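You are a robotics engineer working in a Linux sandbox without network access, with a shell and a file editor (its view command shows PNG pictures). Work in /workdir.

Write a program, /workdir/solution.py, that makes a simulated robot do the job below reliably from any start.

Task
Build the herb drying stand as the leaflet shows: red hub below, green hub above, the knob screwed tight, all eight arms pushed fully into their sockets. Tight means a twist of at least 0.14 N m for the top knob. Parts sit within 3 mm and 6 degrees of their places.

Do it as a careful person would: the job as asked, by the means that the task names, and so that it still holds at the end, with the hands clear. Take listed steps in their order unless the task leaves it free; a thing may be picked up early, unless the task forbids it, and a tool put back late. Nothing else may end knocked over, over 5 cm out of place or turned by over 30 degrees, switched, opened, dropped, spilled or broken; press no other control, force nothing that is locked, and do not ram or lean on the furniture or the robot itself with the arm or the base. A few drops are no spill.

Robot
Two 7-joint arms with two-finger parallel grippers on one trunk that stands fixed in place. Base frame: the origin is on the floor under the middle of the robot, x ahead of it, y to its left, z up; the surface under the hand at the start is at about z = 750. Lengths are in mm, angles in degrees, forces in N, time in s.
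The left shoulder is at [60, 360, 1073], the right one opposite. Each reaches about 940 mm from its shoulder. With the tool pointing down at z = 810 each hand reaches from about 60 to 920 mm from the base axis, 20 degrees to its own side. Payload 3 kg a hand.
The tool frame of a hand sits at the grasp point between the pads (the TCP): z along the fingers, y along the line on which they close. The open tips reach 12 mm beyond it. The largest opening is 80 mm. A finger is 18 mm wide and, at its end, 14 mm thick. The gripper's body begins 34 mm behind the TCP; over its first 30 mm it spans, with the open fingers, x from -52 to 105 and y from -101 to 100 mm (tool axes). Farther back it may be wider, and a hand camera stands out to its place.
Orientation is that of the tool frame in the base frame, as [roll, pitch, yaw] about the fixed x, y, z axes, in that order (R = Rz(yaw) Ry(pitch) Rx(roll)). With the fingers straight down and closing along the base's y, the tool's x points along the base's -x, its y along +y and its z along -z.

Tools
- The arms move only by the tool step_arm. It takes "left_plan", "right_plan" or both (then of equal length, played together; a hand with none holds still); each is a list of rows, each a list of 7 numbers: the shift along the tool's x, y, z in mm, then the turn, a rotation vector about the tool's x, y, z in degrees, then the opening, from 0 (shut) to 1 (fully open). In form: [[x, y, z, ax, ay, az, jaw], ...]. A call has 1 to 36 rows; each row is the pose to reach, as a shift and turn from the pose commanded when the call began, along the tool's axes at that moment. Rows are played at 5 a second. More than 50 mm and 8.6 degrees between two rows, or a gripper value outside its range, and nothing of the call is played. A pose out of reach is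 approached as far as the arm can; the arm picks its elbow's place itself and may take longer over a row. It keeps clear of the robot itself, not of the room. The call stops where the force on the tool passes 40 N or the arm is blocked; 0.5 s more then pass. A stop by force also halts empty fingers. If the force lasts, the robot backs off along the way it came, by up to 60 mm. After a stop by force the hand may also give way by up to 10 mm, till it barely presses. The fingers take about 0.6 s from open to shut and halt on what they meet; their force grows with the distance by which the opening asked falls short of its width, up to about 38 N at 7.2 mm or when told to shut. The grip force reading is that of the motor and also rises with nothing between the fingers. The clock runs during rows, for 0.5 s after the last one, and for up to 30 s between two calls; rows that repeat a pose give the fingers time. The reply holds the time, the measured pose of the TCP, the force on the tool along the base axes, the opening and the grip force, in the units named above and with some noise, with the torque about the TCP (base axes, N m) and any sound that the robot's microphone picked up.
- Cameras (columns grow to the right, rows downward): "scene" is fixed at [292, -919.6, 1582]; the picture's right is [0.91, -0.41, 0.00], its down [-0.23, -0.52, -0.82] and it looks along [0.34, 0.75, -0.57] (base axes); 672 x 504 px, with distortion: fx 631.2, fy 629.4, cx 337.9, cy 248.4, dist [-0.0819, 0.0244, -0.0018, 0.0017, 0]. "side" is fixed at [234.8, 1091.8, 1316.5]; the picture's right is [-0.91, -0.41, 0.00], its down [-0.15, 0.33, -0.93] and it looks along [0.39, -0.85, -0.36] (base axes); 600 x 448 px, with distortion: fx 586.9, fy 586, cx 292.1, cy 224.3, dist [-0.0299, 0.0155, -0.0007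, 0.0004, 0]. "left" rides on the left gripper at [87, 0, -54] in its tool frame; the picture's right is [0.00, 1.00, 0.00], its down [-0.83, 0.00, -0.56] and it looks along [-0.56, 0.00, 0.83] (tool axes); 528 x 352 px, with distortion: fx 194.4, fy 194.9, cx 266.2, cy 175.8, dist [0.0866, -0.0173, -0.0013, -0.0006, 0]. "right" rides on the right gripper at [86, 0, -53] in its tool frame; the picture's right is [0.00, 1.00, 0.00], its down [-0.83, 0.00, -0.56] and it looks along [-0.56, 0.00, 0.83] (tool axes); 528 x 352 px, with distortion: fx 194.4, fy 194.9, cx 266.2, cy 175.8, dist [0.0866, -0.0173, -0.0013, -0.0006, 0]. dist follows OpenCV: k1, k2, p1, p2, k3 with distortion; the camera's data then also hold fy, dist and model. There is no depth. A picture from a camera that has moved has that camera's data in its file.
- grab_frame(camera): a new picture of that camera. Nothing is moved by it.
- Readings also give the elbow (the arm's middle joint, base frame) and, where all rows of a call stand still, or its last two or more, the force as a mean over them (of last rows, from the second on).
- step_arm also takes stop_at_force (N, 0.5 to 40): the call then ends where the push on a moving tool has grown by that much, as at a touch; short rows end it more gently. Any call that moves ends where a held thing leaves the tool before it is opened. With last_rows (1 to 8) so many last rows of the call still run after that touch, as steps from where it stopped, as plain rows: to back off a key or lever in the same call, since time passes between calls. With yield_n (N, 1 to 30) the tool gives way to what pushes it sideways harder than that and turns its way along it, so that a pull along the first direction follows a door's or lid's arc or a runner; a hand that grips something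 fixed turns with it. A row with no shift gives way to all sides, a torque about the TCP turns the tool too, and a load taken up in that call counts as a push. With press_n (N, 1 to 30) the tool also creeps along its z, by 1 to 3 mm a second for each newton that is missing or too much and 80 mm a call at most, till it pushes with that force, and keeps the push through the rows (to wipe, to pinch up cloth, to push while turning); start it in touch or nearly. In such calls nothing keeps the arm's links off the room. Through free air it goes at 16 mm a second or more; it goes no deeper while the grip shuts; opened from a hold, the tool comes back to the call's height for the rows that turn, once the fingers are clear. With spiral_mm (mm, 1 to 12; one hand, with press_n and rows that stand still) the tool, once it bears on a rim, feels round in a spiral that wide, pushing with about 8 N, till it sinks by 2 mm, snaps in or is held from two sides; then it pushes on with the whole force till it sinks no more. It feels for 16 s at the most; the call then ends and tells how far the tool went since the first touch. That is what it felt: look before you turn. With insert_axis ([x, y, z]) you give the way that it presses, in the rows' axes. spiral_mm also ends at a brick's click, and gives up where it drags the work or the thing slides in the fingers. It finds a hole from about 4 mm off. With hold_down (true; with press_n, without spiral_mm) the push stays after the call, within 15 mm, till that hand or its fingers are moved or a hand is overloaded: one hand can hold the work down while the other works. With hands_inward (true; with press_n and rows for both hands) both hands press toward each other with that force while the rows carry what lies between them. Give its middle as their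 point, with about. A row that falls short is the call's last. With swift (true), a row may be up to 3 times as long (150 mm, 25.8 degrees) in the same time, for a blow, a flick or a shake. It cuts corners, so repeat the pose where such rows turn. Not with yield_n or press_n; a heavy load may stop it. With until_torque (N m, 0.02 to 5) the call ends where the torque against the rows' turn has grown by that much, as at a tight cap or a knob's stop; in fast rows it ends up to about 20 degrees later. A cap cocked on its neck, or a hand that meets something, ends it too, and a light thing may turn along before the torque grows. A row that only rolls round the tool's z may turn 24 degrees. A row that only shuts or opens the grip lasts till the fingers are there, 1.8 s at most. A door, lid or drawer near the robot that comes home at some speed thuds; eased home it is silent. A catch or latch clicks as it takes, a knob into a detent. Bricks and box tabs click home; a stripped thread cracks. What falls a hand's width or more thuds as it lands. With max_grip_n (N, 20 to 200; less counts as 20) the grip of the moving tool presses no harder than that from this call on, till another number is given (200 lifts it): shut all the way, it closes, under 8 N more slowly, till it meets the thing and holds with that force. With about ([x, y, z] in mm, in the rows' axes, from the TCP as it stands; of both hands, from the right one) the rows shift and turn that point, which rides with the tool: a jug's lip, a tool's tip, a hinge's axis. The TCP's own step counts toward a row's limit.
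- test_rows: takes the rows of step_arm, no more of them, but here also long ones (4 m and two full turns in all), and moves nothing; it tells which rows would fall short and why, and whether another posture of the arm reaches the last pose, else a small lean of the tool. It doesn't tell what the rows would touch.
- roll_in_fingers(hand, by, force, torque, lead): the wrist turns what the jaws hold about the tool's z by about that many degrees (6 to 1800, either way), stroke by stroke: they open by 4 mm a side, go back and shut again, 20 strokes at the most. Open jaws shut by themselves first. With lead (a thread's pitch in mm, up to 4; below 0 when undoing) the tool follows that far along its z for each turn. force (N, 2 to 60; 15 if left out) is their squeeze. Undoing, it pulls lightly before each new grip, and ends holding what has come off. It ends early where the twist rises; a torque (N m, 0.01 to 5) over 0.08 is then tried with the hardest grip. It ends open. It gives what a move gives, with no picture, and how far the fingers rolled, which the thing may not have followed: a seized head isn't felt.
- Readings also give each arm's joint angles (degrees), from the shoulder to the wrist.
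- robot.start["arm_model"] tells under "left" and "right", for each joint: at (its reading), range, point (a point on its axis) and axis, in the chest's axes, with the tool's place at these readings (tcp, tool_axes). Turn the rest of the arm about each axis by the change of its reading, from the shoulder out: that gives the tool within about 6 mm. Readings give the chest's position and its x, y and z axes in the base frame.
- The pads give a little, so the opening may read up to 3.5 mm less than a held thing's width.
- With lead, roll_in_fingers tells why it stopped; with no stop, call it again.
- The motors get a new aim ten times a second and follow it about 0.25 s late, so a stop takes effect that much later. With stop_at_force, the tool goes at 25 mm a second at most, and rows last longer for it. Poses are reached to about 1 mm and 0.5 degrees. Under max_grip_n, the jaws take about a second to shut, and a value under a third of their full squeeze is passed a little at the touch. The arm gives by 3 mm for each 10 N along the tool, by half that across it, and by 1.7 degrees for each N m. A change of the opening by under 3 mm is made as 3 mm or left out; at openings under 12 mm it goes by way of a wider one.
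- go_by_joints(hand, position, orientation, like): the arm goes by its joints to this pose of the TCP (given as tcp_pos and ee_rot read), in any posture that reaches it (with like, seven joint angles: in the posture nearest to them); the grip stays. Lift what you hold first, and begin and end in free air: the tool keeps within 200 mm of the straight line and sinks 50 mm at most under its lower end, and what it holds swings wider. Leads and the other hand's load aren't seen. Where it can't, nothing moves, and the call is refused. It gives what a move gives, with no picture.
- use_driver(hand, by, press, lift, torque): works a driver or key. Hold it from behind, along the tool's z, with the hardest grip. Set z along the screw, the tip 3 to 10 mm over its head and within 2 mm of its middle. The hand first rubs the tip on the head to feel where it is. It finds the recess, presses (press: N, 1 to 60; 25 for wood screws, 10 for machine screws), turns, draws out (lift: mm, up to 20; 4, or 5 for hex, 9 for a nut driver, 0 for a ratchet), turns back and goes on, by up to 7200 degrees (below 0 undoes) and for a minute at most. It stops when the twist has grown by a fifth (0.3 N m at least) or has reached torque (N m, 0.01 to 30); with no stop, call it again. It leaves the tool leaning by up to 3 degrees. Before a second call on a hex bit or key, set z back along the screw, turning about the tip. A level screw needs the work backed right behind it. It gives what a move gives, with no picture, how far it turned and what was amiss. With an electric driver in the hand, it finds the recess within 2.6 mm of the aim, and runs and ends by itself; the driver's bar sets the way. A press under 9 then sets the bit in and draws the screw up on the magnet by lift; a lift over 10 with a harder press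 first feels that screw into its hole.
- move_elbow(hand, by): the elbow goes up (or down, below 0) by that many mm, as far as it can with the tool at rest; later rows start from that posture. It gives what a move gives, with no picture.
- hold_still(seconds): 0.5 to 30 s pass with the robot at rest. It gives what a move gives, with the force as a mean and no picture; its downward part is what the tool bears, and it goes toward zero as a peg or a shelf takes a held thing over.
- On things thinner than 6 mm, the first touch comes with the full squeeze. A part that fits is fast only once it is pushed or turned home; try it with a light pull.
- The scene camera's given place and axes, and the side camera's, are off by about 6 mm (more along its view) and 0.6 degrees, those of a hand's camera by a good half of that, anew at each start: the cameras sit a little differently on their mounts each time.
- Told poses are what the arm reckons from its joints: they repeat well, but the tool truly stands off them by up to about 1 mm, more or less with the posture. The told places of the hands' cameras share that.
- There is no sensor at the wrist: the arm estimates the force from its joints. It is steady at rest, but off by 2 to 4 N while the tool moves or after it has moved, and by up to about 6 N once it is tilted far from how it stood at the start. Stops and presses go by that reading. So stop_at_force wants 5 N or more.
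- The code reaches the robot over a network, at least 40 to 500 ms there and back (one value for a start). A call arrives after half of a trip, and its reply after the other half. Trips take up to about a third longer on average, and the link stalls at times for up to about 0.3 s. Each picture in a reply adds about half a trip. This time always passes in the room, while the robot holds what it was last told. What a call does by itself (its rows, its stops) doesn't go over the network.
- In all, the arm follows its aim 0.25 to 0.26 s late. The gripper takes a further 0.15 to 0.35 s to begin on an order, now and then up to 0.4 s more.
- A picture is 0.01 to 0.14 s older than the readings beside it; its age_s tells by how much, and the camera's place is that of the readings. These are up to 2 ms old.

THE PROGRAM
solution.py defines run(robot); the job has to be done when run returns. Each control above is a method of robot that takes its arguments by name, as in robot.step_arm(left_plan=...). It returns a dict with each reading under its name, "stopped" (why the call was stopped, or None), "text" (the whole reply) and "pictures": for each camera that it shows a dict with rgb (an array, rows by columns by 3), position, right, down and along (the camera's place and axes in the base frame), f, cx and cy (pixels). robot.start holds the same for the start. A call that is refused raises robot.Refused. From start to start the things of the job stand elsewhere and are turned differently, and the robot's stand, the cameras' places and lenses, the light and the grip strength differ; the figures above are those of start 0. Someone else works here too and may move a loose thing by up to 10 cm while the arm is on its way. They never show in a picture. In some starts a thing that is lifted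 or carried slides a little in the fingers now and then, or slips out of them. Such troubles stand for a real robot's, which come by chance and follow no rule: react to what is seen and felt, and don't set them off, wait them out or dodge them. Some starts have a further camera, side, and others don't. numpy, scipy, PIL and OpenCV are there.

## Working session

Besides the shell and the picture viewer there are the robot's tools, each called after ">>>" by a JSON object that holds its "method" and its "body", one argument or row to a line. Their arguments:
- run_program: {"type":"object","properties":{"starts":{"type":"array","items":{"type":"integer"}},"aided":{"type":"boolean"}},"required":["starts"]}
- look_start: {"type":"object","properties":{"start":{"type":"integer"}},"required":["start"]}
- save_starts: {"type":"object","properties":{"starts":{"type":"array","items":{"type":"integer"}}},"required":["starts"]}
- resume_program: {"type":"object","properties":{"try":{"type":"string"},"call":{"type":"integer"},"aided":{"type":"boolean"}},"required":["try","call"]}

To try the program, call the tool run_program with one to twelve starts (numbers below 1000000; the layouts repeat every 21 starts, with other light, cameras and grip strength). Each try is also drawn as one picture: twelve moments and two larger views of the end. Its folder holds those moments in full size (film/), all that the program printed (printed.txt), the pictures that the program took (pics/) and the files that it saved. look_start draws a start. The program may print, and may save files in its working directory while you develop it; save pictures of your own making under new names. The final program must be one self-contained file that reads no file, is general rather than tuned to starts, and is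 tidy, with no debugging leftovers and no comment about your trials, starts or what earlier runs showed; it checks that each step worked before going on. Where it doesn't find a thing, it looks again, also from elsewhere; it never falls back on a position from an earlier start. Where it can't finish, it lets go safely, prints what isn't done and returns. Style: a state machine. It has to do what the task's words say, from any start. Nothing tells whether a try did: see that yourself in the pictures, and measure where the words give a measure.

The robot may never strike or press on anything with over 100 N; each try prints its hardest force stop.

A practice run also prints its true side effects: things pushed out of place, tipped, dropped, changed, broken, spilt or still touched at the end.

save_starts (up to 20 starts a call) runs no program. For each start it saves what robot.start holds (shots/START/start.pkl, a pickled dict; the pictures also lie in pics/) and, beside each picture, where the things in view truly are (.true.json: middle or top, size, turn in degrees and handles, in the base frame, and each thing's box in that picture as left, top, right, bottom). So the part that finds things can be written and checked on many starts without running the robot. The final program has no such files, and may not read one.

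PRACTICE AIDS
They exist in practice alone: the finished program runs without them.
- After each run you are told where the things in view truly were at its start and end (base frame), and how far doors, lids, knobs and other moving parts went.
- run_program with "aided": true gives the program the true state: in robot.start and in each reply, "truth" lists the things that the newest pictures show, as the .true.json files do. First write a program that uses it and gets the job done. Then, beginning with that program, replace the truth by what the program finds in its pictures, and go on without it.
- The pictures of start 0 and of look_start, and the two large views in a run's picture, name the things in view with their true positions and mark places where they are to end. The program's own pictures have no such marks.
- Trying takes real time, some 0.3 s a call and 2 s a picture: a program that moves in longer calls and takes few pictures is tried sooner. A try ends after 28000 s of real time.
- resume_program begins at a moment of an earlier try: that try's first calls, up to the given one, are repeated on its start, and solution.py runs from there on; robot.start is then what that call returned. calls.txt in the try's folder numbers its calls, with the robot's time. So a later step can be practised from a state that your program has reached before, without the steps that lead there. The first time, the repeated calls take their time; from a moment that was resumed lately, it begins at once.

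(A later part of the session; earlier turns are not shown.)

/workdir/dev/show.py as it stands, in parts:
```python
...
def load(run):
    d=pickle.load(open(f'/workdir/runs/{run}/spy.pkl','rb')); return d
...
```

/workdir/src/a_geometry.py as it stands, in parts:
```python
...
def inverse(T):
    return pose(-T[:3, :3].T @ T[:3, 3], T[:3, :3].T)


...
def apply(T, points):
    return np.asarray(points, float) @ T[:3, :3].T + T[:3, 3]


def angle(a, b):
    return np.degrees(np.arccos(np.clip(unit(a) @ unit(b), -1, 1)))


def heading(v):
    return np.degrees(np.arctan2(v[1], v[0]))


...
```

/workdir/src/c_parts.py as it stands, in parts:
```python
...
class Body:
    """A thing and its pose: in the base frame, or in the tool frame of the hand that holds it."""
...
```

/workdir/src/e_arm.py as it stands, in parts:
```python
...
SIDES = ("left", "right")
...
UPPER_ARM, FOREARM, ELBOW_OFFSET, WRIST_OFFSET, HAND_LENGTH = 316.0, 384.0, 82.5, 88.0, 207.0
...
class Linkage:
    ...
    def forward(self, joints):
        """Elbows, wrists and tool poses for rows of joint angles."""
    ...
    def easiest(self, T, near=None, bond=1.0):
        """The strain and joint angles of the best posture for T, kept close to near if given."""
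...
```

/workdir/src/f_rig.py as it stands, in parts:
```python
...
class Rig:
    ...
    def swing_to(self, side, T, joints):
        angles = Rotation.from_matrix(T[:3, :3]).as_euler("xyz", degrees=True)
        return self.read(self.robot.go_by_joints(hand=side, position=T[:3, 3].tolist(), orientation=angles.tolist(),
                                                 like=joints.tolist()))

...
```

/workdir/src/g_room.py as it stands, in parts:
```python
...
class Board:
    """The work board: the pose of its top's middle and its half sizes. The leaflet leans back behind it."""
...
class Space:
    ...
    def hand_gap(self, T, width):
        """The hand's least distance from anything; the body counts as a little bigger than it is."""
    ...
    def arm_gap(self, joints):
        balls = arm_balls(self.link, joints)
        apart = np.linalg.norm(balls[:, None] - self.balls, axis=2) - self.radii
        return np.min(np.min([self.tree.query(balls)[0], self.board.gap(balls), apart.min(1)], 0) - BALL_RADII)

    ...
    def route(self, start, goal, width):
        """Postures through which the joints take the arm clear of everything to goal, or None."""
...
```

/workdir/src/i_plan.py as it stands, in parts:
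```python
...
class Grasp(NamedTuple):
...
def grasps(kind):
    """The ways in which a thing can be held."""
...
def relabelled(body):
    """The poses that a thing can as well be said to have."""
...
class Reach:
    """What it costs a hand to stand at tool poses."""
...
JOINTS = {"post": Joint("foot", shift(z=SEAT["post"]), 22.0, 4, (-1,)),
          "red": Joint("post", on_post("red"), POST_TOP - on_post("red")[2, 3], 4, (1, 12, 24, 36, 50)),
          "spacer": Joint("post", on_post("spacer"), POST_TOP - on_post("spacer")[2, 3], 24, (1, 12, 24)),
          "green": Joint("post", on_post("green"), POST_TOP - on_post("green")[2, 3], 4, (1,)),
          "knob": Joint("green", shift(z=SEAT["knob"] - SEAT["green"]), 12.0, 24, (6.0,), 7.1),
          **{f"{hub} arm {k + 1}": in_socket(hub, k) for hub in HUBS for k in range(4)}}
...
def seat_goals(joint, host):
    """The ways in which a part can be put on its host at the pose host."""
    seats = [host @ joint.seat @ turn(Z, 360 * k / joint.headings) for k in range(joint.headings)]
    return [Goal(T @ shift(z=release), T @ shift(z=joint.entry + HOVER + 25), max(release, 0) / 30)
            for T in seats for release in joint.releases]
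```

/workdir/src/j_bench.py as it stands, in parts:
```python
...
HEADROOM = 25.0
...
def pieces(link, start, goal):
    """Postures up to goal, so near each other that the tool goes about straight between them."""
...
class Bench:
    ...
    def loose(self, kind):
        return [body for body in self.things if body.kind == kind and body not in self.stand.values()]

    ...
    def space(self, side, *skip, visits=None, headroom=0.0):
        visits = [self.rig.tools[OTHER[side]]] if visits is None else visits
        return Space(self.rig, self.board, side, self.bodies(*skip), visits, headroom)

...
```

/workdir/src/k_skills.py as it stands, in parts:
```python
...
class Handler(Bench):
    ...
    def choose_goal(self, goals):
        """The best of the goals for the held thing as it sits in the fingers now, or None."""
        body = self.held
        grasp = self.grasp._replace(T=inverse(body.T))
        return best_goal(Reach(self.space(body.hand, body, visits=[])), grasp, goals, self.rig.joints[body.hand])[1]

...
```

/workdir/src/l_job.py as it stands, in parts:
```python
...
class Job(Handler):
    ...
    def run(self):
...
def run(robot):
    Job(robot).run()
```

```bash
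cd /workdir && cat dev/build.py dev/spy.py dev/show.py dev/t3.py dev/t5.py dev/t6.py dev/t7.py dev/tab.py
```

```text
import sys,glob
parts=sorted(glob.glob('/workdir/src/[a-z]_*.py'))
def lib(upto='z'):
    return ''.join(open(p).read() for p in parts if p.split('/')[-1][0]<=upto)
if __name__=='__main__':
    open('/workdir/solution.py','w').write(lib(sys.argv[1])+''.join('\n\n'+open(f).read() for f in sys.argv[2:]))
import pickle,time,os
np.set_printoptions(precision=2,suppress=True,linewidth=220)
class Spy:
    views=[]; t0=time.time(); job=None; calls=0; n=0
def log(*a): print(f'[{time.time()-Spy.t0:4.0f}|{Spy.job.rig.reply["time_s"]:6.1f}|c{Spy.calls}|v{len(Spy.views)-1}]',*a)
def wrap_(cls,name,after):
    f=getattr(cls,name)
    def g(self,*a,**k):
        r=f(self,*a,**k); after(self,r,*a,**k); return r
    setattr(cls,name,g)
def snap(job): return [(b.kind,b.T.copy(),b.hand,next((n for n,x in job.stand.items() if x is b),None)) for b in job.things]
def keep(self,v,side):
    Spy.views.append([cv2.imencode('.png',v.rgb.astype(np.uint8))[1],v.side,v.tools,dict(self.widths),v.lens,v.dist,snap(Spy.job)]); v.index=len(Spy.views)-1
wrap_(Rig,'look',keep)
def idx(views): return [getattr(v,'index',-1) for v in views]
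def stamp(views):
    for v in views:
        if hasattr(v,'index'): Spy.views[v.index][6]=snap(Spy.job)
_measure=measure; _fit=fit
def measure(views,free,*a,**k):
    Spy.n+=1; r=_measure(views,free,*a,**k); Spy.n-=1
    if free.bodies[0] in Spy.job.things: log('  measure',free.bodies[0].kind,idx(views),f'{r:.2f}',free.tally[:,0].astype(int),free.step); stamp(views)
    return r
def fit(views,free,*a,**k):
    r=_fit(views,free,*a,**k)
    if not Spy.n and len(free)==2: log('  fit',idx(views),*[f'{f.bodies[0].kind} {[round(float(f.match([i])),2) for i in range(len(views))]} {f.tally[:,0].astype(int)} {f.step}' for f in free]); stamp(views)
    return r
_plan=make_plan
def make_plan(bench,body,*a,**k):
    p=_plan(bench,body,*a,**k)
    if p is None: log('  plan',body.kind,body.middle,'NONE')
    else:
        G=p.grasp.T; log('  plan',body.kind,body.middle,f'{p.side} c{p.cost:.1f} w{p.grasp.width} lean{angle(-G[:3,2],Z):.0f} z{G[2,3]:.0f} tilt{angle(-(p.T@G)[:3,2],Z):.0f}/{angle(-(p.goal.T@G)[:3,2],Z):.0f} gc{p.goal.cost:.1f}')
    return p
wrap_(Handler,'gauge',lambda s,r,*a:log('  gauge doubt',round(r[1],3)))
wrap_(Handler,'seen_height',lambda s,r,*a:log('  height',round(r,1),'F',s.rig.forces[s.held.hand]))
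wrap_(Bench,'calibrate',lambda s,r,side,*a:log('mount',side,between(s.rig.told_mounts[side],s.rig.mounts[side])))
wrap_(Bench,'take_stock',lambda s,r,*a:log('stock',[(t.kind,*t.middle.round().astype(int).tolist()) for t in s.things if t.kind!='rest']))
wrap_(Handler,'take',lambda s,r,*a:log('  took',s.rig.widths[s.held.hand],s.rig.reply[s.held.hand+'_grip_force']))
def state_(name):
    f=getattr(Job,name)
    def g(self):
        log('==',name,self.next_part); Spy.states.append((Spy.calls,name,keepjob(self))); return f(self)
    setattr(Job,name,g)
def keepjob(j):
    d={k:v for k,v in j.__dict__.items() if k not in ('rig','board','things','stand','held','grasp','far_views','lost')}
    return pickle.dumps(dict(plain=d,things=snap(j),board=(j.board.T,j.board.half),mounts=dict(j.rig.mounts),told=j.rig.told_mounts,openings=dict(j.rig.openings),grasp=j.grasp and tuple(j.grasp)))
Spy.states=[]
for n in ('survey','learn_cameras','place_foot','gather','fetch','put_in','tighten','inspect','recover','finish','give_up'):
    if hasattr(Job,n): state_(n)
class Count:
    def __init__(s,robot): s._r=robot; s.start=robot.start; s.Refused=robot.Refused
    def __getattr__(s,n):
        f=getattr(s._r,n)
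        def g(**k):
            Spy.calls+=1; r=f(**k)
            if n!='grab_frame':
                if r['stopped']: log('  STOP',n,r['stopped'],[np.array(r[x+'_force']) for x in SIDES])
                ex=[l for l in r['text'].split('\n') if l and not l.startswith(('left_','right_','time_s','chest','stopped')) and 'joints allow' not in l]
                if ex: log('  TEXT',n,ex)
            return r
        return g
RESUME=None
def run(robot):
    robot=Count(robot)
    if RESUME:
        d=pickle.load(open(f'/workdir/runs/{RESUME[0]}/spy.pkl','rb')); c,name,j=[s for s in d['states'] if s[0]==RESUME[1]][0]; j=pickle.loads(j)
        robot.start=dict(robot.start); robot.start['pictures']={s:robot._r.grab_frame(camera=s)['pictures'][s] for s in SIDES}; Spy.calls=c+2
    job=Spy.job=Job(robot)
    if RESUME:
        job.__dict__.update(j['plain']); job.board=Board(*j['board']); job.rig.mounts.update(j['mounts']); job.rig.told_mounts=j['told']; job.rig.openings=j['openings']; job.grasp=j['grasp'] and Grasp(*j['grasp'])
        for kind,T,hand,n in j['things']:
            b=Body(kind,T,hand); job.things.append(b)
            if n: job.stand[n]=b
            if hand: job.held=b
        job.survey=lambda:name
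    try: job.run()
    finally: pickle.dump(dict(views=Spy.views,mounts=job.rig.mounts,told=job.rig.told_mounts,states=Spy.states),open('spy.pkl','wb'))
import sys,pickle
sys.path.insert(0,'/workdir/dev')
from build import lib
exec(lib('z')); from mont import mont
np.set_printoptions(precision=2,suppress=True,linewidth=200)
def load(run):
    d=pickle.load(open(f'/workdir/runs/{run}/spy.pkl','rb')); return d
def V(d,i):
    png,side,tools,widths,lens,dist,things=d['views'][i]
    v=View(dict(rgb=cv2.imdecode(png,1),f=lens[0,0],fy=lens[1,1],cx=lens[0,2],cy=lens[1,2],dist=dist),side,tools,widths,d['mounts'])
    return v,[Body(k,T.copy(),h) for k,T,h,n in things]
def draw(view,bodies,sc=2,marks=True):
    im=cv2.resize(view.rgb.astype(np.uint8),None,fx=sc,fy=sc,interpolation=cv2.INTER_CUBIC)
    for b in bodies if marks else ():
        if b.kind=='rest': continue
        e=Edges(view,view.eye,b,bodies)
        for p,o,h in zip(e.pixels,e.outline,e.hole): cv2.circle(im,tuple(np.round((p+.5)*sc-.5).astype(int)),1,(255,255,0) if o else (255,0,255) if h else (0,255,255),-1)
    return im
if __name__=='__main__':
    d=load(sys.argv[1]); ids=[int(a) for a in sys.argv[2:]]
    cols=1 if len(ids)==1 else 2 if len(ids)<=6 else 3
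    mont([draw(*V(d,i)) for i in ids],'/tmp/a.png',cols,{1:1,2:.75,3:.55}[cols],labels=ids)
import sys,pickle,time
sys.path.insert(0,'/workdir/dev')
from build import lib
exec(lib('i')); from mont import mont
from tab import truth
np.set_printoptions(precision=1,suppress=True,linewidth=200)
class R:
    def __init__(s,i): s.start=pickle.load(open(f'/workdir/shots/{i}/start.pkl','rb'))
NAMES={'foot':'stand foot','post':'post','red':'red','green':'green','spacer':'spacer','knob':'knob','arm':'drying arm'}
def start_views(i):
    rb=R(i); rig=Rig(rb)
    return rig,[View(rb.start['pictures'][s],s,dict(rig.tools),dict(rig.widths),rig.mounts) for s in SIDES]
if __name__=='__main__':
  ims=[]
  for i in range(24):
    rig,vs=start_views(i); t0=time.time(); b=find_board(vs); print(i,b.T[:3,3],heading(b.T[:3,0]).round(1),b.half,round(time.time()-t0,1))
    if i in (1,7,11):
        for v in vs:
            t=TopView(v,shift(850,0,759),(400,850)); ims.append((t.rgb.clip(0,255)*t.shown[...,None]).astype(np.uint8)[::-1,::-1].copy())
  mont(ims,'/tmp/a.png',2,1.1)
from t3 import *
from scipy.spatial.transform import Rotation as Rot
FY=[50,-50,-50,-100,-50,-150,0,50,50,-50,-50,-150,-50,0,0,-100,-100,0,-50,50,0]
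def world(i):
    fy=FY[i%21]; T=truth(i); B={}
    board=Board(shift(740,fy,759),(150,420))
    B['foot']=Body('foot',shift(790,fy,759)); B['post']=Body('post',shift(850,fy+351.5,782)@turn(X,90))
    for k in ('red','green','spacer','knob'):
        t=[t for t in T if NAMES[k] in t['name']][0]; h=16 if k=='knob' else MIDDLE[k]
        B[k]=Body(k,pose(t['centre'])@turn(Y,t['tilt'])@turn(Z,t['yaw'])@shift(z=-h))
    for j,x in enumerate((632,678,724,770)):
        for s in SIDES:
            A=frame((x,fy+SIGN[s]*180,773),SIGN[s]*Y,Z); B[f'{s}{j}']=Body('arm',A)
            for z in (20,110): B[f'rest{s}{j}{z}']=Body('rest',A@shift(z=z))
    for z in (10,175): B[f'restp{z}']=Body('rest',frame(apply(B['post'].T,z*Z)-9*Z,-Y,Z))
    return board,B
class FB:
    def space(s,side,*skip,visits): return Space(s.rig,s.board,side,[b for b in s.B.values() if b not in skip],visits,0)
def desc(p):
    if p is None: return 'NONE'
    G=p.grasp.T; t=p.T@G; g=p.goal.T@G
    return f'{p.side[0]} c{p.cost:.1f} lean{angle(-G[:3,2],Z):.0f} z{G[2,3]:.0f} tilt{angle(-t[:3,2],Z):.0f}/{angle(-g[:3,2],Z):.0f} rel{p.goal.cost*30:.0f} w{p.grasp.width:.0f}'
if __name__=='__main__':
  dx=float(sys.argv[1]); what=sys.argv[2]
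  for i in map(int,sys.argv[3:]):
    b=FB(); b.rig=Rig(R(i)); b.board,b.B=world(i); B=b.B; fy=FY[i]
    d=unit(np.array([60,360*(1 if fy>0 else -1),0])-[790,fy,0]); B['foot'].T=pose(d*dx)@B['foot'].T
    print('start',i,'fy',fy,'knob strain',[round(min(b.rig.links[s].easiest(B['foot'].T@shift(z=240)@turn(Z,y)@DOWN)[0] for y in range(0,360,30)),1) for s in SIDES])
    for name,j in JOINTS.items():
        t0=time.time(); goals=seat_goals(j,B[j.host].T)
        if 'arm' in name:
            if what=='p': break
            c=[k for k in B if k[:-1] in SIDES]; c=[min([k for k in c if k[:-1]==s],key=lambda k:-int(k[-1])) for s in SIDES if any(k[:-1]==s for k in c)]
            ps=[(make_plan(b,B[k],goals),k) for k in c]; print('  ',name,round(heading((B[j.host].T@j.seat)[:3,2])),[desc(p) for p,k in ps],round(time.time()-t0,1))
            p,k=min(ps,key=lambda t:t[0].cost if t[0] else 99); B[name]=B.pop(k)
        elif what=='p' and name not in ('spacer',):
            p=make_plan(b,B[name],goals); print('  ',name,B[name].middle,desc(p),round(time.time()-t0,1))
        B[name].T=B[j.host].T@j.seat
from t5 import *
for i in map(int,sys.argv[1:]):
  for dx,dy,rot in ((0,0,22),(0,0,-22),(20,0,22),(20,0,-22),(42,0,0),(42,0,22),(42,0,-22),(38,18,0),(38,-18,0)):
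    b=FB(); b.rig=Rig(R(i)); b.board,b.B=world(i); B=b.B; fy=FY[i]
    B['foot'].T=shift(-dx,dy)@B['foot'].T@turn(Z,rot)
    out=[f'fy {fy} shift {dx},{dy} rot {rot} knob',[round(float(min(b.rig.links[s].easiest(B['foot'].T@shift(z=240)@turn(Z,y)@DOWN)[0] for y in range(0,360,30))),1) for s in SIDES]]
    out.append(desc(make_plan(b,B['post'],seat_goals(JOINTS['post'],B['foot'].T))))
    for name,j in JOINTS.items():
        if 'arm' not in name: B[name].T=B[j.host].T@j.seat
    j=JOINTS['red arm 1']; out+=[desc(make_plan(b,B[k],seat_goals(j,B['red'].T))) for k in ('left3',)]
    print(*out,flush=True)
from t5 import *
np.set_printoptions(precision=2)
def loadviews(d):
    L,told,m=pickle.load(open(d+'/views.pkl','rb')); mounts=dict(m); vs=[]
    for rgb,side,tools,widths,lens,dist in L:
        vs.append(View(dict(rgb=rgb,f=lens[0,0],fy=lens[1,1],cx=lens[0,2],cy=lens[1,2],dist=dist),side,tools,widths,mounts))
    return vs,told,mounts
def draw(view,bodies,sc=2):
    im=cv2.resize(view.rgb.astype(np.uint8),None,fx=sc,fy=sc,interpolation=cv2.INTER_CUBIC)
    for b in bodies:
        e=Edges(view,view.eye,b,bodies)
        for p,o,h in zip(e.pixels,e.outline,e.hole): cv2.circle(im,tuple(np.round((p+.5)*sc-.5).astype(int)),1,(255,255,0) if o else (255,0,255) if h else (0,255,255),-1)
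    return im
if __name__=='__main__':
  for i in map(int,sys.argv[1:]):
    vs,told,mounts=loadviews(f'/workdir/runs/017_start{i}'); print(i,[v.side[0] for v in vs])
    m0=dict(mounts)
    for name,side,idx in (('r1','right',range(3,8)),('l','left',range(8,13)),('r2','right',range(13,18))):
        for mode in ('foot','all','all+ov'):
            mounts.update(m0); board,B=world(i); bs=[b for b in B.values() if b.kind!='rest']
            use=[vs[k] for k in idx]+([v for v in vs[:3] if v.side==side] if mode=='all+ov' else [])
            fs=[Free([B['foot']],[3,3,.5,.2,.2,10])]
            if mode!='foot':
                fs+=[Free([b],[3,3,.5,1,.5,3],frame(b.middle,Z,b.T[:3,2]+1e-3*X)) for b in bs if b.kind in ('arm','red','green','post') and abs(wrap(angle(b.T[:3,2],Z),90))<3]
            t0=time.time(); C=fit(use,fs,list(B.values()),(6,4,3,2,2,2),told[side]); n=6*len(fs)
            print(name,mode.ljust(7),between(told[side],mounts[side]),'sd',np.sqrt(np.diag(C))[n:n+6],'foot',fs[0].step[:3],'rms',np.sqrt(np.mean([f.step[:3]**2 for f in fs],0)),round(time.time()-t0,1))
    if i==1: mont([draw(v,bs) for v in vs[:9]],'/tmp/a.png',3,.62)
import json,glob,pickle,numpy as np
def truth(i):
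    T={}
    for f in glob.glob(f'/workdir/shots/{i}/pics/*.true.json'):
        for t in json.load(open(f))['things']:
            T[(t['name'],tuple(t['centre']))]=t
    return list(T.values())
if __name__=='__main__':
  for i in range(11,24):
    T=truth(i); s=pickle.load(open(f'shots/{i}/start.pkl','rb'))
    g=lambda n:[t for t in T if n in t['name']]
    b=(g('work board') or [{'centre':[740,g('drying arm')[0]['centre'][1]-245],'yaw':None}])[0]
    f={'centre':[b['centre'][0]+50,b['centre'][1]]}
    rel=lambda t:np.round((np.array(t['centre'][:2])-f['centre'][:2])).astype(int).tolist()
    print(i,len(s['pictures']),'board',b['centre'],b['yaw'],'foot',[(rel(t),t['yaw']) for t in g('stand foot')], 'L',s['left_tcp_pos'],'R',s['right_tcp_pos'],s['chest position'][2])
    print('    ',*[(n,rel(t),t['centre'][2],t['yaw'],t['tilt']) for n in ['post','spacer','red','green','knob'] for t in g(n)], len(g('drying arm')),set(tuple(rel(t)) for t in g('drying arm'))-set((x,y) for x in (-158,-112,-66,-20) for y in (-245,245)))
```

View /workdir/start0/pics/000_scene.png

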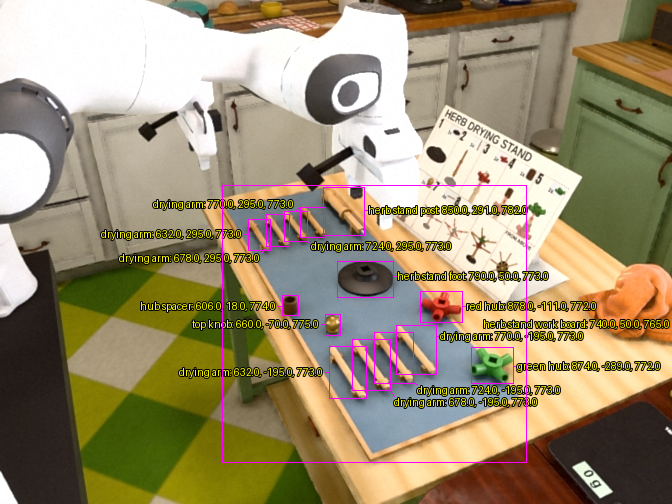

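```bash
cd /workdir && for s in 13 5; do echo "=== $s"; cat runs/018_start$s/printed.txt | cut -c1-260 | grep -v "^ *File\|^ *\^\|^Trace" | head -70; done; ls runs/018_start13; tail -20 runs/018_start5/calls.txt | cut -c1-300
```

```text
=== 13
[   0|   0.0|c0|v-1] == survey post
[  93|  20.5|c11|v2] stock [('foot', 789, 3, 769), ('red', 633, -112, 772), ('green', 751, -366, 772), ('spacer', 655, 42, 774), ('knob', 719, -148, 776), ('post', 850, 255, 782), ('arm', 631, -244, 773), ('arm', 723, -244, 773), ('arm', 677, -244, 773), ('arm
[  93|  20.5|c11|v2] == learn_cameras post
[ 128|  75.7|c23|v7] mount right [ 1.08 -3.07  0.7  -0.18  0.3   0.09]
[ 130|  75.7|c23|v7] == learn_cameras post
[ 156| 109.3|c37|v12] mount left [ 1.07  2.89 -4.66  0.09  0.41 -0.27]
[ 158| 109.3|c37|v12] == place_foot post
[ 166| 125.0|c42|v13]   measure foot [13] 1.00 [205] [ 0.4  -0.96 -0.12  0.59 -0.18 -0.35]
[ 166| 125.0|c42|v13]   plan foot [791.18  -1.34 768.88] right c2.2 w41.7 lean14 z32 tilt14/15 gc1.8
[ 170| 130.6|c45|v14]   measure foot [13, 14] 0.91 [205 200] [-0.04  0.12 -0.8   0.57 -0.42 -0.1 ]
[ 173| 136.2|c48|v14]   took 41.4 22.3
[ 178| 141.3|c52|v15]   measure foot [15] 0.80 [196] [ 0.12 -0.26 -0.54  0.81 -0.61 -2.17]
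[ 178| 141.3|c52|v15] == gather post
[ 178| 141.3|c52|v15] == fetch post
[ 184| 150.4|c57|v16]   measure post [16] 0.86 [301] [ 0.96  0.74  0.37 -1.05  0.22  0.03]
[ 184| 150.4|c57|v16]   plan post [850.32 252.13 782.37] left c2.5 w21.6 lean95 z88 tilt5/94 gc0.0
[ 189| 160.4|c61|v17]   measure post [16, 17] 0.91 [301 222] [ 0.26 -0.1   0.15 -0.36  0.04 -0.03]
[ 192| 165.5|c64|v17]   took 21.9 22.5
[ 194| 168.2|c66|v18]   measure post [18] 0.89 [113] [ 0.16  0.28  0.14 -0.79 -0.32 -0.48]
[ 194| 168.2|c66|v18] == put_in post
[ 200| 174.5|c70|v19]   measure post [19] 0.83 [113] [-0.21  0.13  0.76 -0.08  0.68 -0.06]
[ 200| 174.5|c70|v19]   fit [19] foot [0.25] [5] [-1.55 -0.23  0.01 -0.01  0.03 -0.  ] post [0.83] [113] [-0.03 -0.06  0.04 -0.08  0.02  0.01]
[ 201| 174.5|c70|v19]   measure foot [19] 0.25 [5] [-1.53 -0.24  0.01 -0.01  0.03 -0.  ]
[ 201| 174.5|c70|v19]   measure post [19] 0.83 [113] [-0.03  0.03  0.06 -0.06  0.01 -0.  ]
put_in: the foot and the post are not clearly seen together
    try: job.run()
         ~~~~~~~^^
    state = getattr(self, state)()
    log('==',name,self.next_part); Spy.states.append((Spy.calls,name,keepjob(self))); return f(self)
                                                                                             ~^^^^^^
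    self.join(name, goal)
    ~~~~~~~~~^^^^^^^^^^^^
    self.gauge(name, [self.check_hold()])
    ~~~~~~~~~~^^^^^^^^^^^^^^^^^^^^^^^^^^^
    r=f(self,*a,**k); after(self,r,*a,**k); return r
    raise Trouble(f"the {joint.host} and the {self.held.kind} are not clearly seen together")
<run_path>.Trouble: the foot and the post are not clearly seen together
=== 5
[   0|   0.0|c0|v-1] == survey post
[  96|  19.1|c11|v2] stock [('foot', 791, -146, 769), ('red', 842, -301, 772), ('green', 914, -441, 766), ('spacer', 620, -154, 774), ('knob', 682, -287, 776), ('post', 853, 109, 782), ('arm', 635, -396, 773), ('arm', 636, 90, 765), ('arm', 774, -396, 773), ('
[  96|  19.1|c11|v2] == learn_cameras post
[ 130|  70.0|c23|v7] mount right [ 0.72 -1.46  1.55 -0.12  0.47 -0.2 ]
[ 132|  70.0|c23|v7] == learn_cameras post
[ 159| 104.1|c36|v12] mount left [ 2.53  1.1  -6.92  0.3   0.44  0.15]
[ 161| 104.1|c36|v12] == place_foot post
[ 169| 118.5|c41|v13]   measure foot [13] 0.98 [191] [0.29 2.29 0.58 0.   0.54 0.05]
[ 171| 118.5|c41|v13]   plan foot [ 790.26 -148.36  769.58] right c0.1 w41.7 lean0 z32 tilt1/1 gc0.0
[ 174| 124.9|c44|v14]   measure foot [13, 14] 0.96 [193 212] [ 0.13 -0.04  0.44  0.3  -0.1   0.08]
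[ 177| 129.4|c47|v14]   took 41.4 26.0
[ 183| 134.6|c51|v15]   measure foot [15] 0.95 [213] [ 1.26  0.75  0.16  0.51 -0.8   3.73]
[ 183| 134.6|c51|v15] == gather post
[ 185| 134.6|c51|v15]   plan red [ 839.4  -301.93  771.23] right c2.3 w42.8 lean0 z17 tilt0/1 gc1.7
[ 185| 134.6|c51|v15]   plan green [ 911.13 -444.54  765.15] right c5.8 w17.6 lean28 z16 tilt10/29 gc0.0
[ 185| 134.6|c51|v15] == fetch post
[ 191| 144.9|c56|v16]   measure post [16] 0.87 [299] [ 2.16  0.94  0.06 -2.34 -0.07  0.16]
[ 191| 144.9|c56|v16]   plan post [850.65 101.47 782.06] left c5.3 w21.6 lean85 z88 tilt16/86 gc0.0
[ 197| 154.8|c60|v17]   measure post [16, 17] 0.91 [298 212] [ 0.12 -0.7  -0.05 -0.08 -0.04 -0.03]
[ 199| 159.5|c63|v17]   took 21.6 26.1
[ 201| 162.0|c65|v18]   measure post [18] 0.78 [112] [-0.42  0.44  0.59 -0.17 -0.11 -0.41]
[ 201| 162.0|c65|v18] == put_in post
put_in: the left arm did not get through: it found no way there; nothing moved
    try: job.run()
         ~~~~~~~^^
    state = getattr(self, state)()
    log('==',name,self.next_part); Spy.states.append((Spy.calls,name,keepjob(self))); return f(self)
                                                                                             ~^^^^^^
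    self.join(name, goal)
    ~~~~~~~~~^^^^^^^^^^^^
    self.travel(side, goal.before @ inverse(body.T))
    ~~~~~~~~~~~^^^^^^^^^^^^^^^^^^^^^^^^^^^^^^^^^^^^^
    raise Trouble(f"the {side} arm did not get through: {stopped}")
<run_path>.Trouble: the left arm did not get through: it found no way there; nothing moved
calls.txt
film
film.png
pics
printed.txt
solution.py
spy.pkl
47 129.4 s step_arm
48 131.7 s step_arm
49 133.5 s step_arm
50 134.6 s step_arm
51 134.7 s grab_frame
52 139.4 s go_by_joints
53 141.1 s go_by_joints
54 143.1 s go_by_joints
55 144.9 s go_by_joints
56 145.0 s grab_frame
57 146.8 s step_arm
58 152.6 s go_by_joints
59 154.8 s go_by_joints
60 154.8 s grab_frame
61 156.8 s step_arm
62 158.1 s step_arm
63 159.5 s step_arm
64 162.0 s step_arm
65 162.1 s grab_frame
66 163.5 s go_by_joints
```

```bash
cd /workdir && for s in 7 0; do echo "=== $s"; cat runs/018_start$s/printed.txt | cut -c1-260 | grep -v "^ *File\|^ *\^\|^Trace" | head -70; done
```

```text
=== 7
[   0|   0.0|c0|v-1] == survey post
[ 103|  22.4|c10|v2] stock [('foot', 790, 51, 768), ('red', 659, -19, 771), ('green', 838, -294, 772), ('spacer', 634, 74, 774), ('knob', 908, 84, 767), ('post', 847, 300, 781), ('arm', 628, 294, 765), ('arm', 680, -196, 773), ('arm', 726, -195, 773), ('arm', 
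[ 103|  22.4|c10|v2] == learn_cameras post
[ 138|  81.9|c21|v7] mount right [-1.97  2.49 -2.74  0.3   0.1  -0.12]
[ 139|  81.9|c21|v7] == learn_cameras post
[ 169| 121.7|c34|v12] mount left [-0.8   0.5  -4.11  0.09  0.38 -0.5 ]
[ 171| 121.7|c34|v12] == place_foot post
[ 175| 129.9|c36|v13]   measure foot [13] 1.00 [205] [ 0.27  0.36 -0.38 -0.64  0.64  0.48]
[ 176| 129.9|c36|v13]   plan foot [790.31  49.85 768.62] left c0.3 w41.7 lean7 z32 tilt7/7 gc0.0
[ 180| 137.7|c39|v14]   measure foot [13, 14] 0.86 [206 207] [-0.15 -0.02 -0.53 -0.57  0.21  0.1 ]
[ 183| 144.6|c42|v14]   took 41.4 37.5
[ 189| 150.8|c46|v15]   measure foot [15] 0.82 [207] [-0.25  0.01 -0.31 -0.14 -1.15  0.54]
[ 189| 150.8|c46|v15] == gather post
[ 190| 150.8|c46|v15]   plan green [ 836.87 -297.74  771.77] right c0.8 w42.8 lean8 z17 tilt8/9 gc0.0
[ 190| 150.8|c46|v15]   plan knob [907.55  84.26 767.05] NONE
[ 194| 158.2|c49|v16]   measure knob [16] 0.69 [65] [ 1.   -0.42  0.34 -0.01  0.02  0.  ]
[ 196| 158.2|c49|v16]   plan knob [908.55  83.84 767.34] NONE
gather: the knob lies where no hand can take it
    try: job.run()
         ~~~~~~~^^
    state = getattr(self, state)()
    log('==',name,self.next_part); Spy.states.append((Spy.calls,name,keepjob(self))); return f(self)
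                                                                                             ~^^^^^^
    self.bring_near(*self.locate(name))
    ~~~~~~~~~~~~~~~^^^^^^^^^^^^^^^^^^^^
    raise Trouble(f"the {body.kind} lies where no hand can take it")
<run_path>.Trouble: the knob lies where no hand can take it
=== 0
[   0|   0.0|c0|v-1] == survey post
[ 101|  18.9|c10|v2] stock [('foot', 785, 53, 769), ('red', 873, -114, 771), ('green', 871, -291, 762), ('knob', 660, -74, 776), ('post', 849, 297, 783), ('arm', 628, 291, 773), ('arm', 634, -199, 773), ('arm', 767, -197, 765), ('arm', 678, -199, 773), ('arm',
[ 101|  18.9|c10|v2] == learn_cameras post
[ 134|  73.9|c21|v7] mount right [-2.38 -5.18 -8.86 -0.14 -0.01  0.1 ]
[ 137|  73.9|c21|v7] == learn_cameras post
[ 163| 106.6|c34|v12] mount left [-1.45 -3.4   3.11  0.4   0.45 -0.74]
[ 165| 106.6|c34|v12] == place_foot post
[ 169| 114.2|c36|v13]   measure foot [13] 0.97 [201] [ 0.42  0.68  0.46 -0.72 -0.23  0.1 ]
[ 170| 114.2|c36|v13]   plan foot [790.27  50.94 769.46] left c0.2 w41.7 lean7 z32 tilt8/7 gc0.0
[ 173| 120.0|c39|v14]   measure foot [13, 14] 0.93 [201 200] [-0.13 -0.45  0.42 -0.68 -0.37  0.15]
[ 176| 125.9|c42|v14]   took 41.5 38.6
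[ 183| 131.8|c46|v15]   measure foot [15] 0.89 [202] [-0.    0.26  0.14 -0.11 -0.6   1.1 ]
[ 183| 131.8|c46|v15] == gather post
[ 183| 131.8|c46|v15]   plan red [ 878.98 -112.03  771.19] NONE
[ 189| 142.4|c51|v16]   measure red [16] 0.92 [281] [-1.18  0.8  -0.42 -0.29  0.47 -0.33]
[ 190| 142.4|c51|v16]   plan red [ 877.8  -111.23  771.58] right c4.5 w17.6 lean15 z16 tilt14/15 gc0.0
[ 193| 148.0|c55|v17]   measure red [16, 17] 0.92 [281 200] [ 0.04  0.21 -0.38 -0.29  0.45 -0.01]
[ 196| 153.4|c58|v17]   took 17.7 37.8
[ 199| 156.1|c60|v18]   measure red [18] 0.82 [131] [-0.29  0.24  1.01 -0.05 -0.48  0.22]
[ 206| 165.7|c65|v18]   plan green [ 875.47 -291.55  771.07] right c2.5 w42.8 lean15 z17 tilt15/16 gc0.0
[ 206| 165.7|c65|v18] == fetch post
[ 211| 176.6|c71|v19]   measure post [19] 0.97 [266] [ 0.74 -0.24  0.11  0.03  0.33  0.08]
[ 212| 176.6|c71|v19]   plan post [849.56 302.73 782.11] left c2.1 w21.6 lean85 z88 tilt5/85 gc0.0
[ 217| 187.4|c76|v20]   measure post [19, 20] 0.95 [271 198] [ 0.34  0.1   0.29 -0.24  0.05 -0.02]
[ 220| 192.9|c79|v20]   took 21.8 38.1
[ 223| 195.7|c81|v21]   measure post [21] 0.97 [95] [ 0.07 -0.07 -0.93 -0.6   0.04  0.06]
[ 223| 195.7|c81|v21] == put_in post
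[ 228| 200.8|c84|v22]   measure post [22] 0.83 [93] [ 0.29 -0.03 -0.45  0.47 -0.07 -0.13]
[ 228| 200.8|c84|v22]   fit [22] foot [0.0] [0] [0. 0. 0. 0. 0. 0.] post [0.82] [93] [ 0.01 -0.01 -0.02  0.27  0.   -0.04]
[ 228| 200.8|c84|v22]   measure foot [22] 0.00 [0] [0. 0. 0. 0. 0. 0.]
[ 229| 200.8|c84|v22]   measure post [22] 0.84 [93] [-0.01 -0.01  0.06  0.39 -0.02 -0.06]
put_in: the foot and the post are not clearly seen together
    try: job.run()
         ~~~~~~~^^
    state = getattr(self, state)()
    log('==',name,self.next_part); Spy.states.append((Spy.calls,name,keepjob(self))); return f(self)
                                                                                             ~^^^^^^
    self.join(name, goal)
    ~~~~~~~~~^^^^^^^^^^^^
    self.gauge(name, [self.check_hold()])
    ~~~~~~~~~~^^^^^^^^^^^^^^^^^^^^^^^^^^^
    r=f(self,*a,**k); after(self,r,*a,**k); return r
    raise Trouble(f"the {joint.host} and the {self.held.kind} are not clearly seen together")
<run_path>.Trouble: the foot and the post are not clearly seen together
```

```bash
cd /workdir && cat > dev/off.py <<'EOF'
from show import *
class FakeRobot:
    class Refused(Exception): pass
    def __init__(s,i): s.start=pickle.load(open(f'/workdir/shots/{i%21}/start.pkl','rb'))
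def restore(run,k=-1,view=None):
    """Job as at the k-th state of a run; tools from a view."""
    d=load(run); i=int(run.split('start')[1].split('_')[0]); job=Job(FakeRobot(i))
    c,name,j=d['states'][k]; j=pickle.loads(j)
    job.__dict__.update(j['plain']); job.board=Board(*j['board']); job.rig.mounts.update(j['mounts']); job.rig.told_mounts=j['told']; job.rig.openings=j['openings']; job.grasp=j['grasp'] and Grasp(*j['grasp'])
    for kind,T,hand,n in j['things']:
        b=Body(kind,T,hand); job.things.append(b)
        if n: job.stand[n]=b
        if hand: job.held=b
    if 'tools' in j: job.rig.tools,job.rig.joints,job.rig.widths=j['tools'],j['joints'],j['widths']
    elif view is not None:
        job.rig.tools=dict(d['views'][view][2]); job.rig.widths=dict(d['views'][view][3])
        for s in SIDES: job.rig.joints[s]=job.rig.links[s].easiest(job.rig.tools[s])[1]
    return job,d
EOF
cat > /tmp/q.py <<'EOF'
import sys; sys.path.insert(0,'/workdir/dev')
from off import *
job,d=restore('018_start7',-1,16)
print(job.board.T[:3,3],job.board.half,heading(job.board.T[:3,0]))
k=job.loose('knob')[0]; k.T=[T for kind,T,h,n in d['views'][16][6] if kind=='knob'][0]; print(k.T)
for side in SIDES:
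    sp=job.space(side,visits=[]); R=Reach(sp)
    rows=[]
    for T in relabelled(k):
        for g in grasps('knob'):
            tool=T@g.T
            s,j=sp.link.easiest(tool)
            if j is not None: rows.append((round(s,1),round(angle(-tool[:3,2],Z)),round(heading(tool[:3,2])),round(sp.hand_gap(tool,g.opening),1),round(sp.arm_gap(j)),round(R(tool,g.opening)[0],1),round(np.linalg.norm(apply(tool,-HAND_LENGTH*Z)-sp.link.shoulder))))
    print(side,*[tuple(map(float,r)) for r in sorted(rows)[:25]],sep='\n')
EOF
python3 /tmp/q.py; python3 dev/show.py 018_start7 16
```

```text
[740.81  51.35 759.  ] [149.29 419.72] 0.5
[[  1.    -0.01   0.   908.54]
 [  0.01   1.     0.    83.84]
 [ -0.    -0.     1.   750.34]
 [  0.     0.     0.     1.  ]]
left
right
```

View /tmp/a.png

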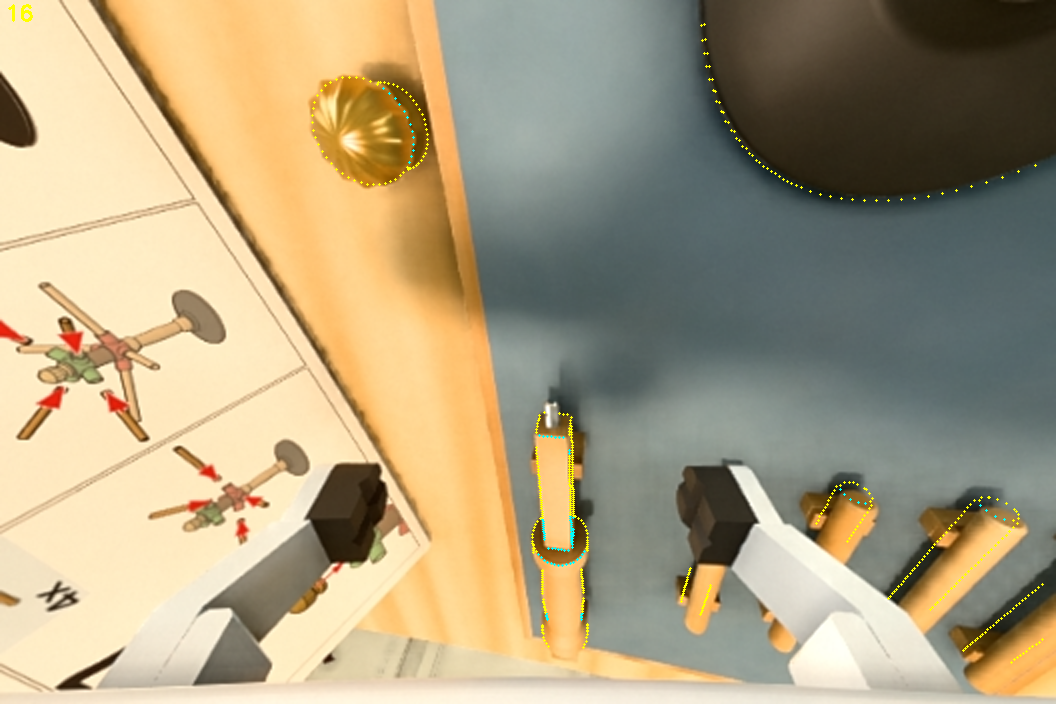

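```bash
cd /workdir && cat > /tmp/q.py <<'EOF'
import sys; sys.path.insert(0,'/workdir/dev')
from off import *
job,d=restore('018_start7',-1,16)
print(job.rig.links['left'].shoulder, np.linalg.norm(job.rig.links['left'].shoulder-(908.5,83.8,768.3)))
job,d=restore('018_start5',-1,18)
j=JOINTS['post']; goal=job.choose_goal(seat_goals(j,job.stand['foot'].T)); rig=job.rig; link=rig.links['left']
T=goal.before@inverse(job.held.T); print(rig.joints['left'],rig.tools['left'],T,sep='\n')
q=link.easiest(T,rig.joints['left'],0.12)[1]
way=job.space('left',headroom=HEADROOM).route(rig.joints['left'],q,rig.widths['left']); print(way)
stops=[rig.joints['left']]
for g in way: stops+=pieces(link,stops[-1],g)
for s in stops: e,w,t=link.forward(s); print(s,t[0,:3,3],t[0,:3,2],e[0],w[0])
print(rig.tools['right'][:3,3],rig.joints['right'])
EOF
python3 /tmp/q.py
```

```text
[  60.1  360.3 1072.9] 942.8764341100057
[ 35.83  69.56 -31.79  54.36  24.38  48.98 103.  ]
[[  0.02  -0.96   0.27 850.1 ]
 [ -1.     0.     0.08 112.8 ]
 [ -0.08  -0.27  -0.96 832.1 ]
 [  0.     0.     0.     1.  ]]
[[   0.07   -0.      1.    750.31]
 [  -0.02   -1.     -0.   -148.76]
 [   1.     -0.02   -0.07  905.61]
 [   0.      0.      0.      1.  ]]
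[array([ 36.25,  63.49, -31.77,  56.27,  21.91,  52.74, 103.  ]), array([  45.26,   52.82,   -4.38,   72.74, -116.6 ,   48.42,  -45.5 ]), array([  47.98,   59.79,   -8.47,   69.12, -115.88,   48.47,  -41.  ])]
[ 35.83  69.56 -31.79  54.36  24.38  48.98 103.  ] [850.1 112.8 832.1] [ 0.27  0.08 -0.96] [ 345.27  207.58 1117.67] [ 711.15  114.97 1008.96]
[ 36.25  63.49 -31.77  56.27  21.91  52.74 103.  ] [850.1 112.8 892.1] [ 0.27  0.08 -0.96] [ 338.88  209.32 1151.28] [ 711.15  114.97 1068.96]
[ 40.75  58.16 -18.07  64.51 -47.34  50.58  28.75] [821.61  46.95 910.37] [ 0.62  0.51 -0.6 ] [ 311.31  177.15 1173.1 ] [ 646.8    15.45 1048.37]
[  45.26   52.82   -4.38   72.74 -116.6    48.42  -45.5 ] [ 750.31 -148.76  965.61] [ 1.   -0.   -0.07] [ 276.6   150.3  1198.42] [ 548.41  -86.82 1043.01]
[  47.98   59.79   -8.47   69.12 -115.88   48.47  -41.  ] [ 750.31 -148.76  905.61] [ 1.   -0.   -0.07] [ 279.2   134.76 1161.51] [548.73 -91.94 987.65]
[ 480.5 -419.  1028.8] [ -8.46 -18.27   0.51 144.95   0.04  53.26 -68.  ]
```

View /workdir/runs/018_start5/film.png

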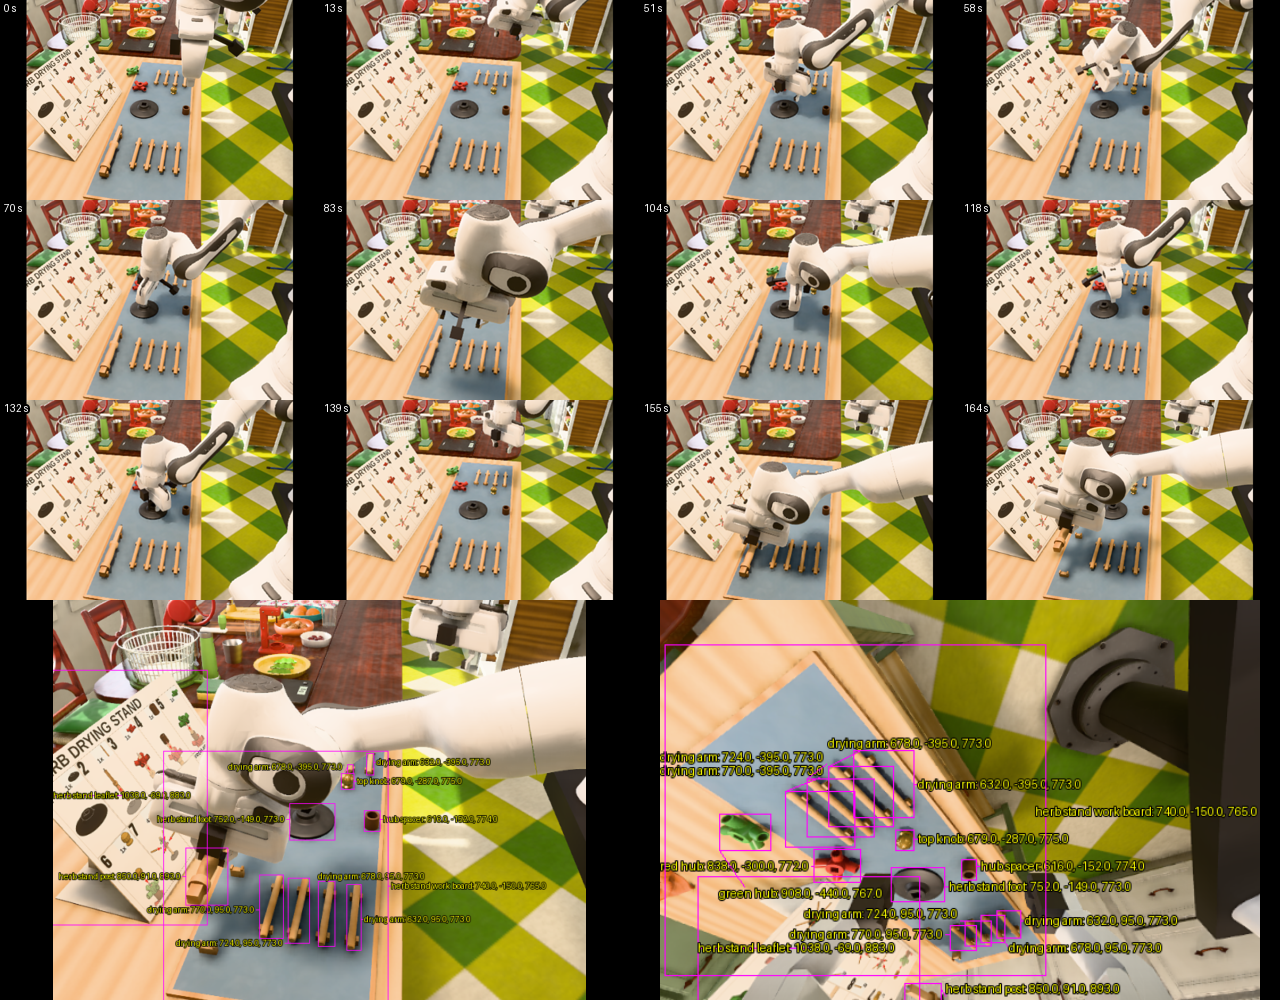

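```bash
cd /workdir && cat > dev/x4.py <<'EOF'
np.set_printoptions(precision=1,suppress=True,linewidth=220)
def run(robot):
    robot.start=dict(robot.start); robot.start['pictures']={s:robot.grab_frame(camera=s)['pictures'][s] for s in SIDES}
    rig=Rig(robot); rig.openings['left']=0; link=rig.links['left']; q0=rig.joints['left']; print(q0)
    q1=np.array([45.26,52.82,-4.38,72.74,-116.6,48.42,-45.5])
    def go(q,name):
        T=link.forward(q)[2][0]
        try: s=rig.swing_to('left',T,q); print(name,'ok',s,rig.joints['left']-q,rig.reply['time_s']); return True
        except robot.Refused as e: print(name,'refused',e); return False
    for f in (0.5,0.45,0.55,0.6,0.4,0.7,0.3,0.8,1.0,0.2,0.1):
        if go(q0+(q1-q0)*f,f'f{f}'): go(q0,'back')
EOF
python3 dev/build.py f dev/x4.py
```

```text
(no output)
```

>>> {"method": "resume_program", "body": {
  "try": "018_start5",
  "call": 66
}}

```text
start 5: the program ran to its end; ended at 175 s after 16 calls; force stops 0; side effects: ht post is still touched; picture: runs/019_start5/film.png
truly, at the start (base frame, mm): herb stand post middle [850.0, 91.0, 782.0], turned 157.0 degrees; hub spacer middle [616.0, -152.0, 774.0], turned 54.0 degrees; drying arm middle [770.0, 95.0, 773.0], turned 0.0 degrees; drying arm middle [724.0, 95.0, 773.0], turned 0.0 degrees; drying arm middle [678.0, 95.0, 773.0], turned 0.0 degrees; drying arm middle [632.0, 95.0, 773.0], turned 0.0 degrees; red hub middle [838.0, -300.0, 772.0], turned -45.0 degrees; drying arm middle [770.0, -395.0, 773.0], turned 0.0 degrees; drying arm middle [724.0, -395.0, 773.0], turned 0.0 degrees; drying arm middle [678.0, -395.0, 773.0], turned 0.0 degrees; drying arm middle [632.0, -395.0, 773.0], turned 0.0 degrees; green hub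 middle [908.0, -440.0, 767.0], turned 16.0 degrees; top knob middle [679.0, -287.0, 775.0], turned 159.0 degrees; herb stand work board middle [740.0, -150.0, 765.0], turned -90.0 degrees
truly, at the end (base frame, mm): herb stand post middle [850.0, 91.0, 891.0], turned 78.0 degrees; hub spacer middle [616.0, -152.0, 774.0], turned 54.0 degrees; drying arm middle [770.0, 95.0, 773.0], turned 0.0 degrees; drying arm middle [724.0, 95.0, 773.0], turned 0.0 degrees; drying arm middle [678.0, 95.0, 773.0], turned 0.0 degrees; drying arm middle [632.0, 95.0, 773.0], turned 0.0 degrees; red hub middle [838.0, -300.0, 772.0], turned -45.0 degrees; drying arm middle [770.0, -395.0, 773.0], turned 0.0 degrees; drying arm middle [724.0, -395.0, 773.0], turned 0.0 degrees; drying arm middle [678.0, -395.0, 773.0], turned 0.0 degrees; drying arm middle [632.0, -395.0, 773.0], turned 0.0 degrees; green hub middle [908.0, -440.0, 767.0], turned 16.0 degrees; top knob middle [679.0, -287.0, 775.0], turned 159.0 degrees; herb stand leaflet middle [1038.0, -69.0, 883.0], turned -97.0 degrees; herb stand foot middle [752.0, -149.0, 773.0], turned -105.0 degrees; herb stand work board middle [740.0, -150.0, 765.0], turned -90.0 degrees
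[ 36.1  63.4 -31.4  56.2  21.5  52.9 103.1]
f0.5 refused it found no way there; nothing moved
f0.45 refused it found no way there; nothing moved
f0.55 refused it found no way there; nothing moved
f0.6 refused it found no way there; nothing moved
f0.4 refused it found no way there; nothing moved
f0.7 refused it found no way there; nothing moved
f0.3 ok None [ 0.2 -0.2 -0.2  0.4  0.1 -0.3 -0. ] 166.1
back ok None [-0.6 -0.6  1.3  0.5 -1.4 -0.5  0.1] 168.3
f0.8 refused it found no way there; nothing moved
f1.0 refused it found no way there; nothing moved
f0.2 ok None [-0.  -0.3  0.1  0.3  0.1 -0.  -0.2] 170.1
back ok None [-0.7 -0.4  1.4  0.2 -1.6 -0.4  0.6] 172.3
f0.1 ok None [-0.3 -0.1  0.6 -0.1 -0.5  0.1  0.5] 173.4
back ok None [-0.5 -0.5  1.2  0.5 -1.5 -0.6  0.5] 174.6
```

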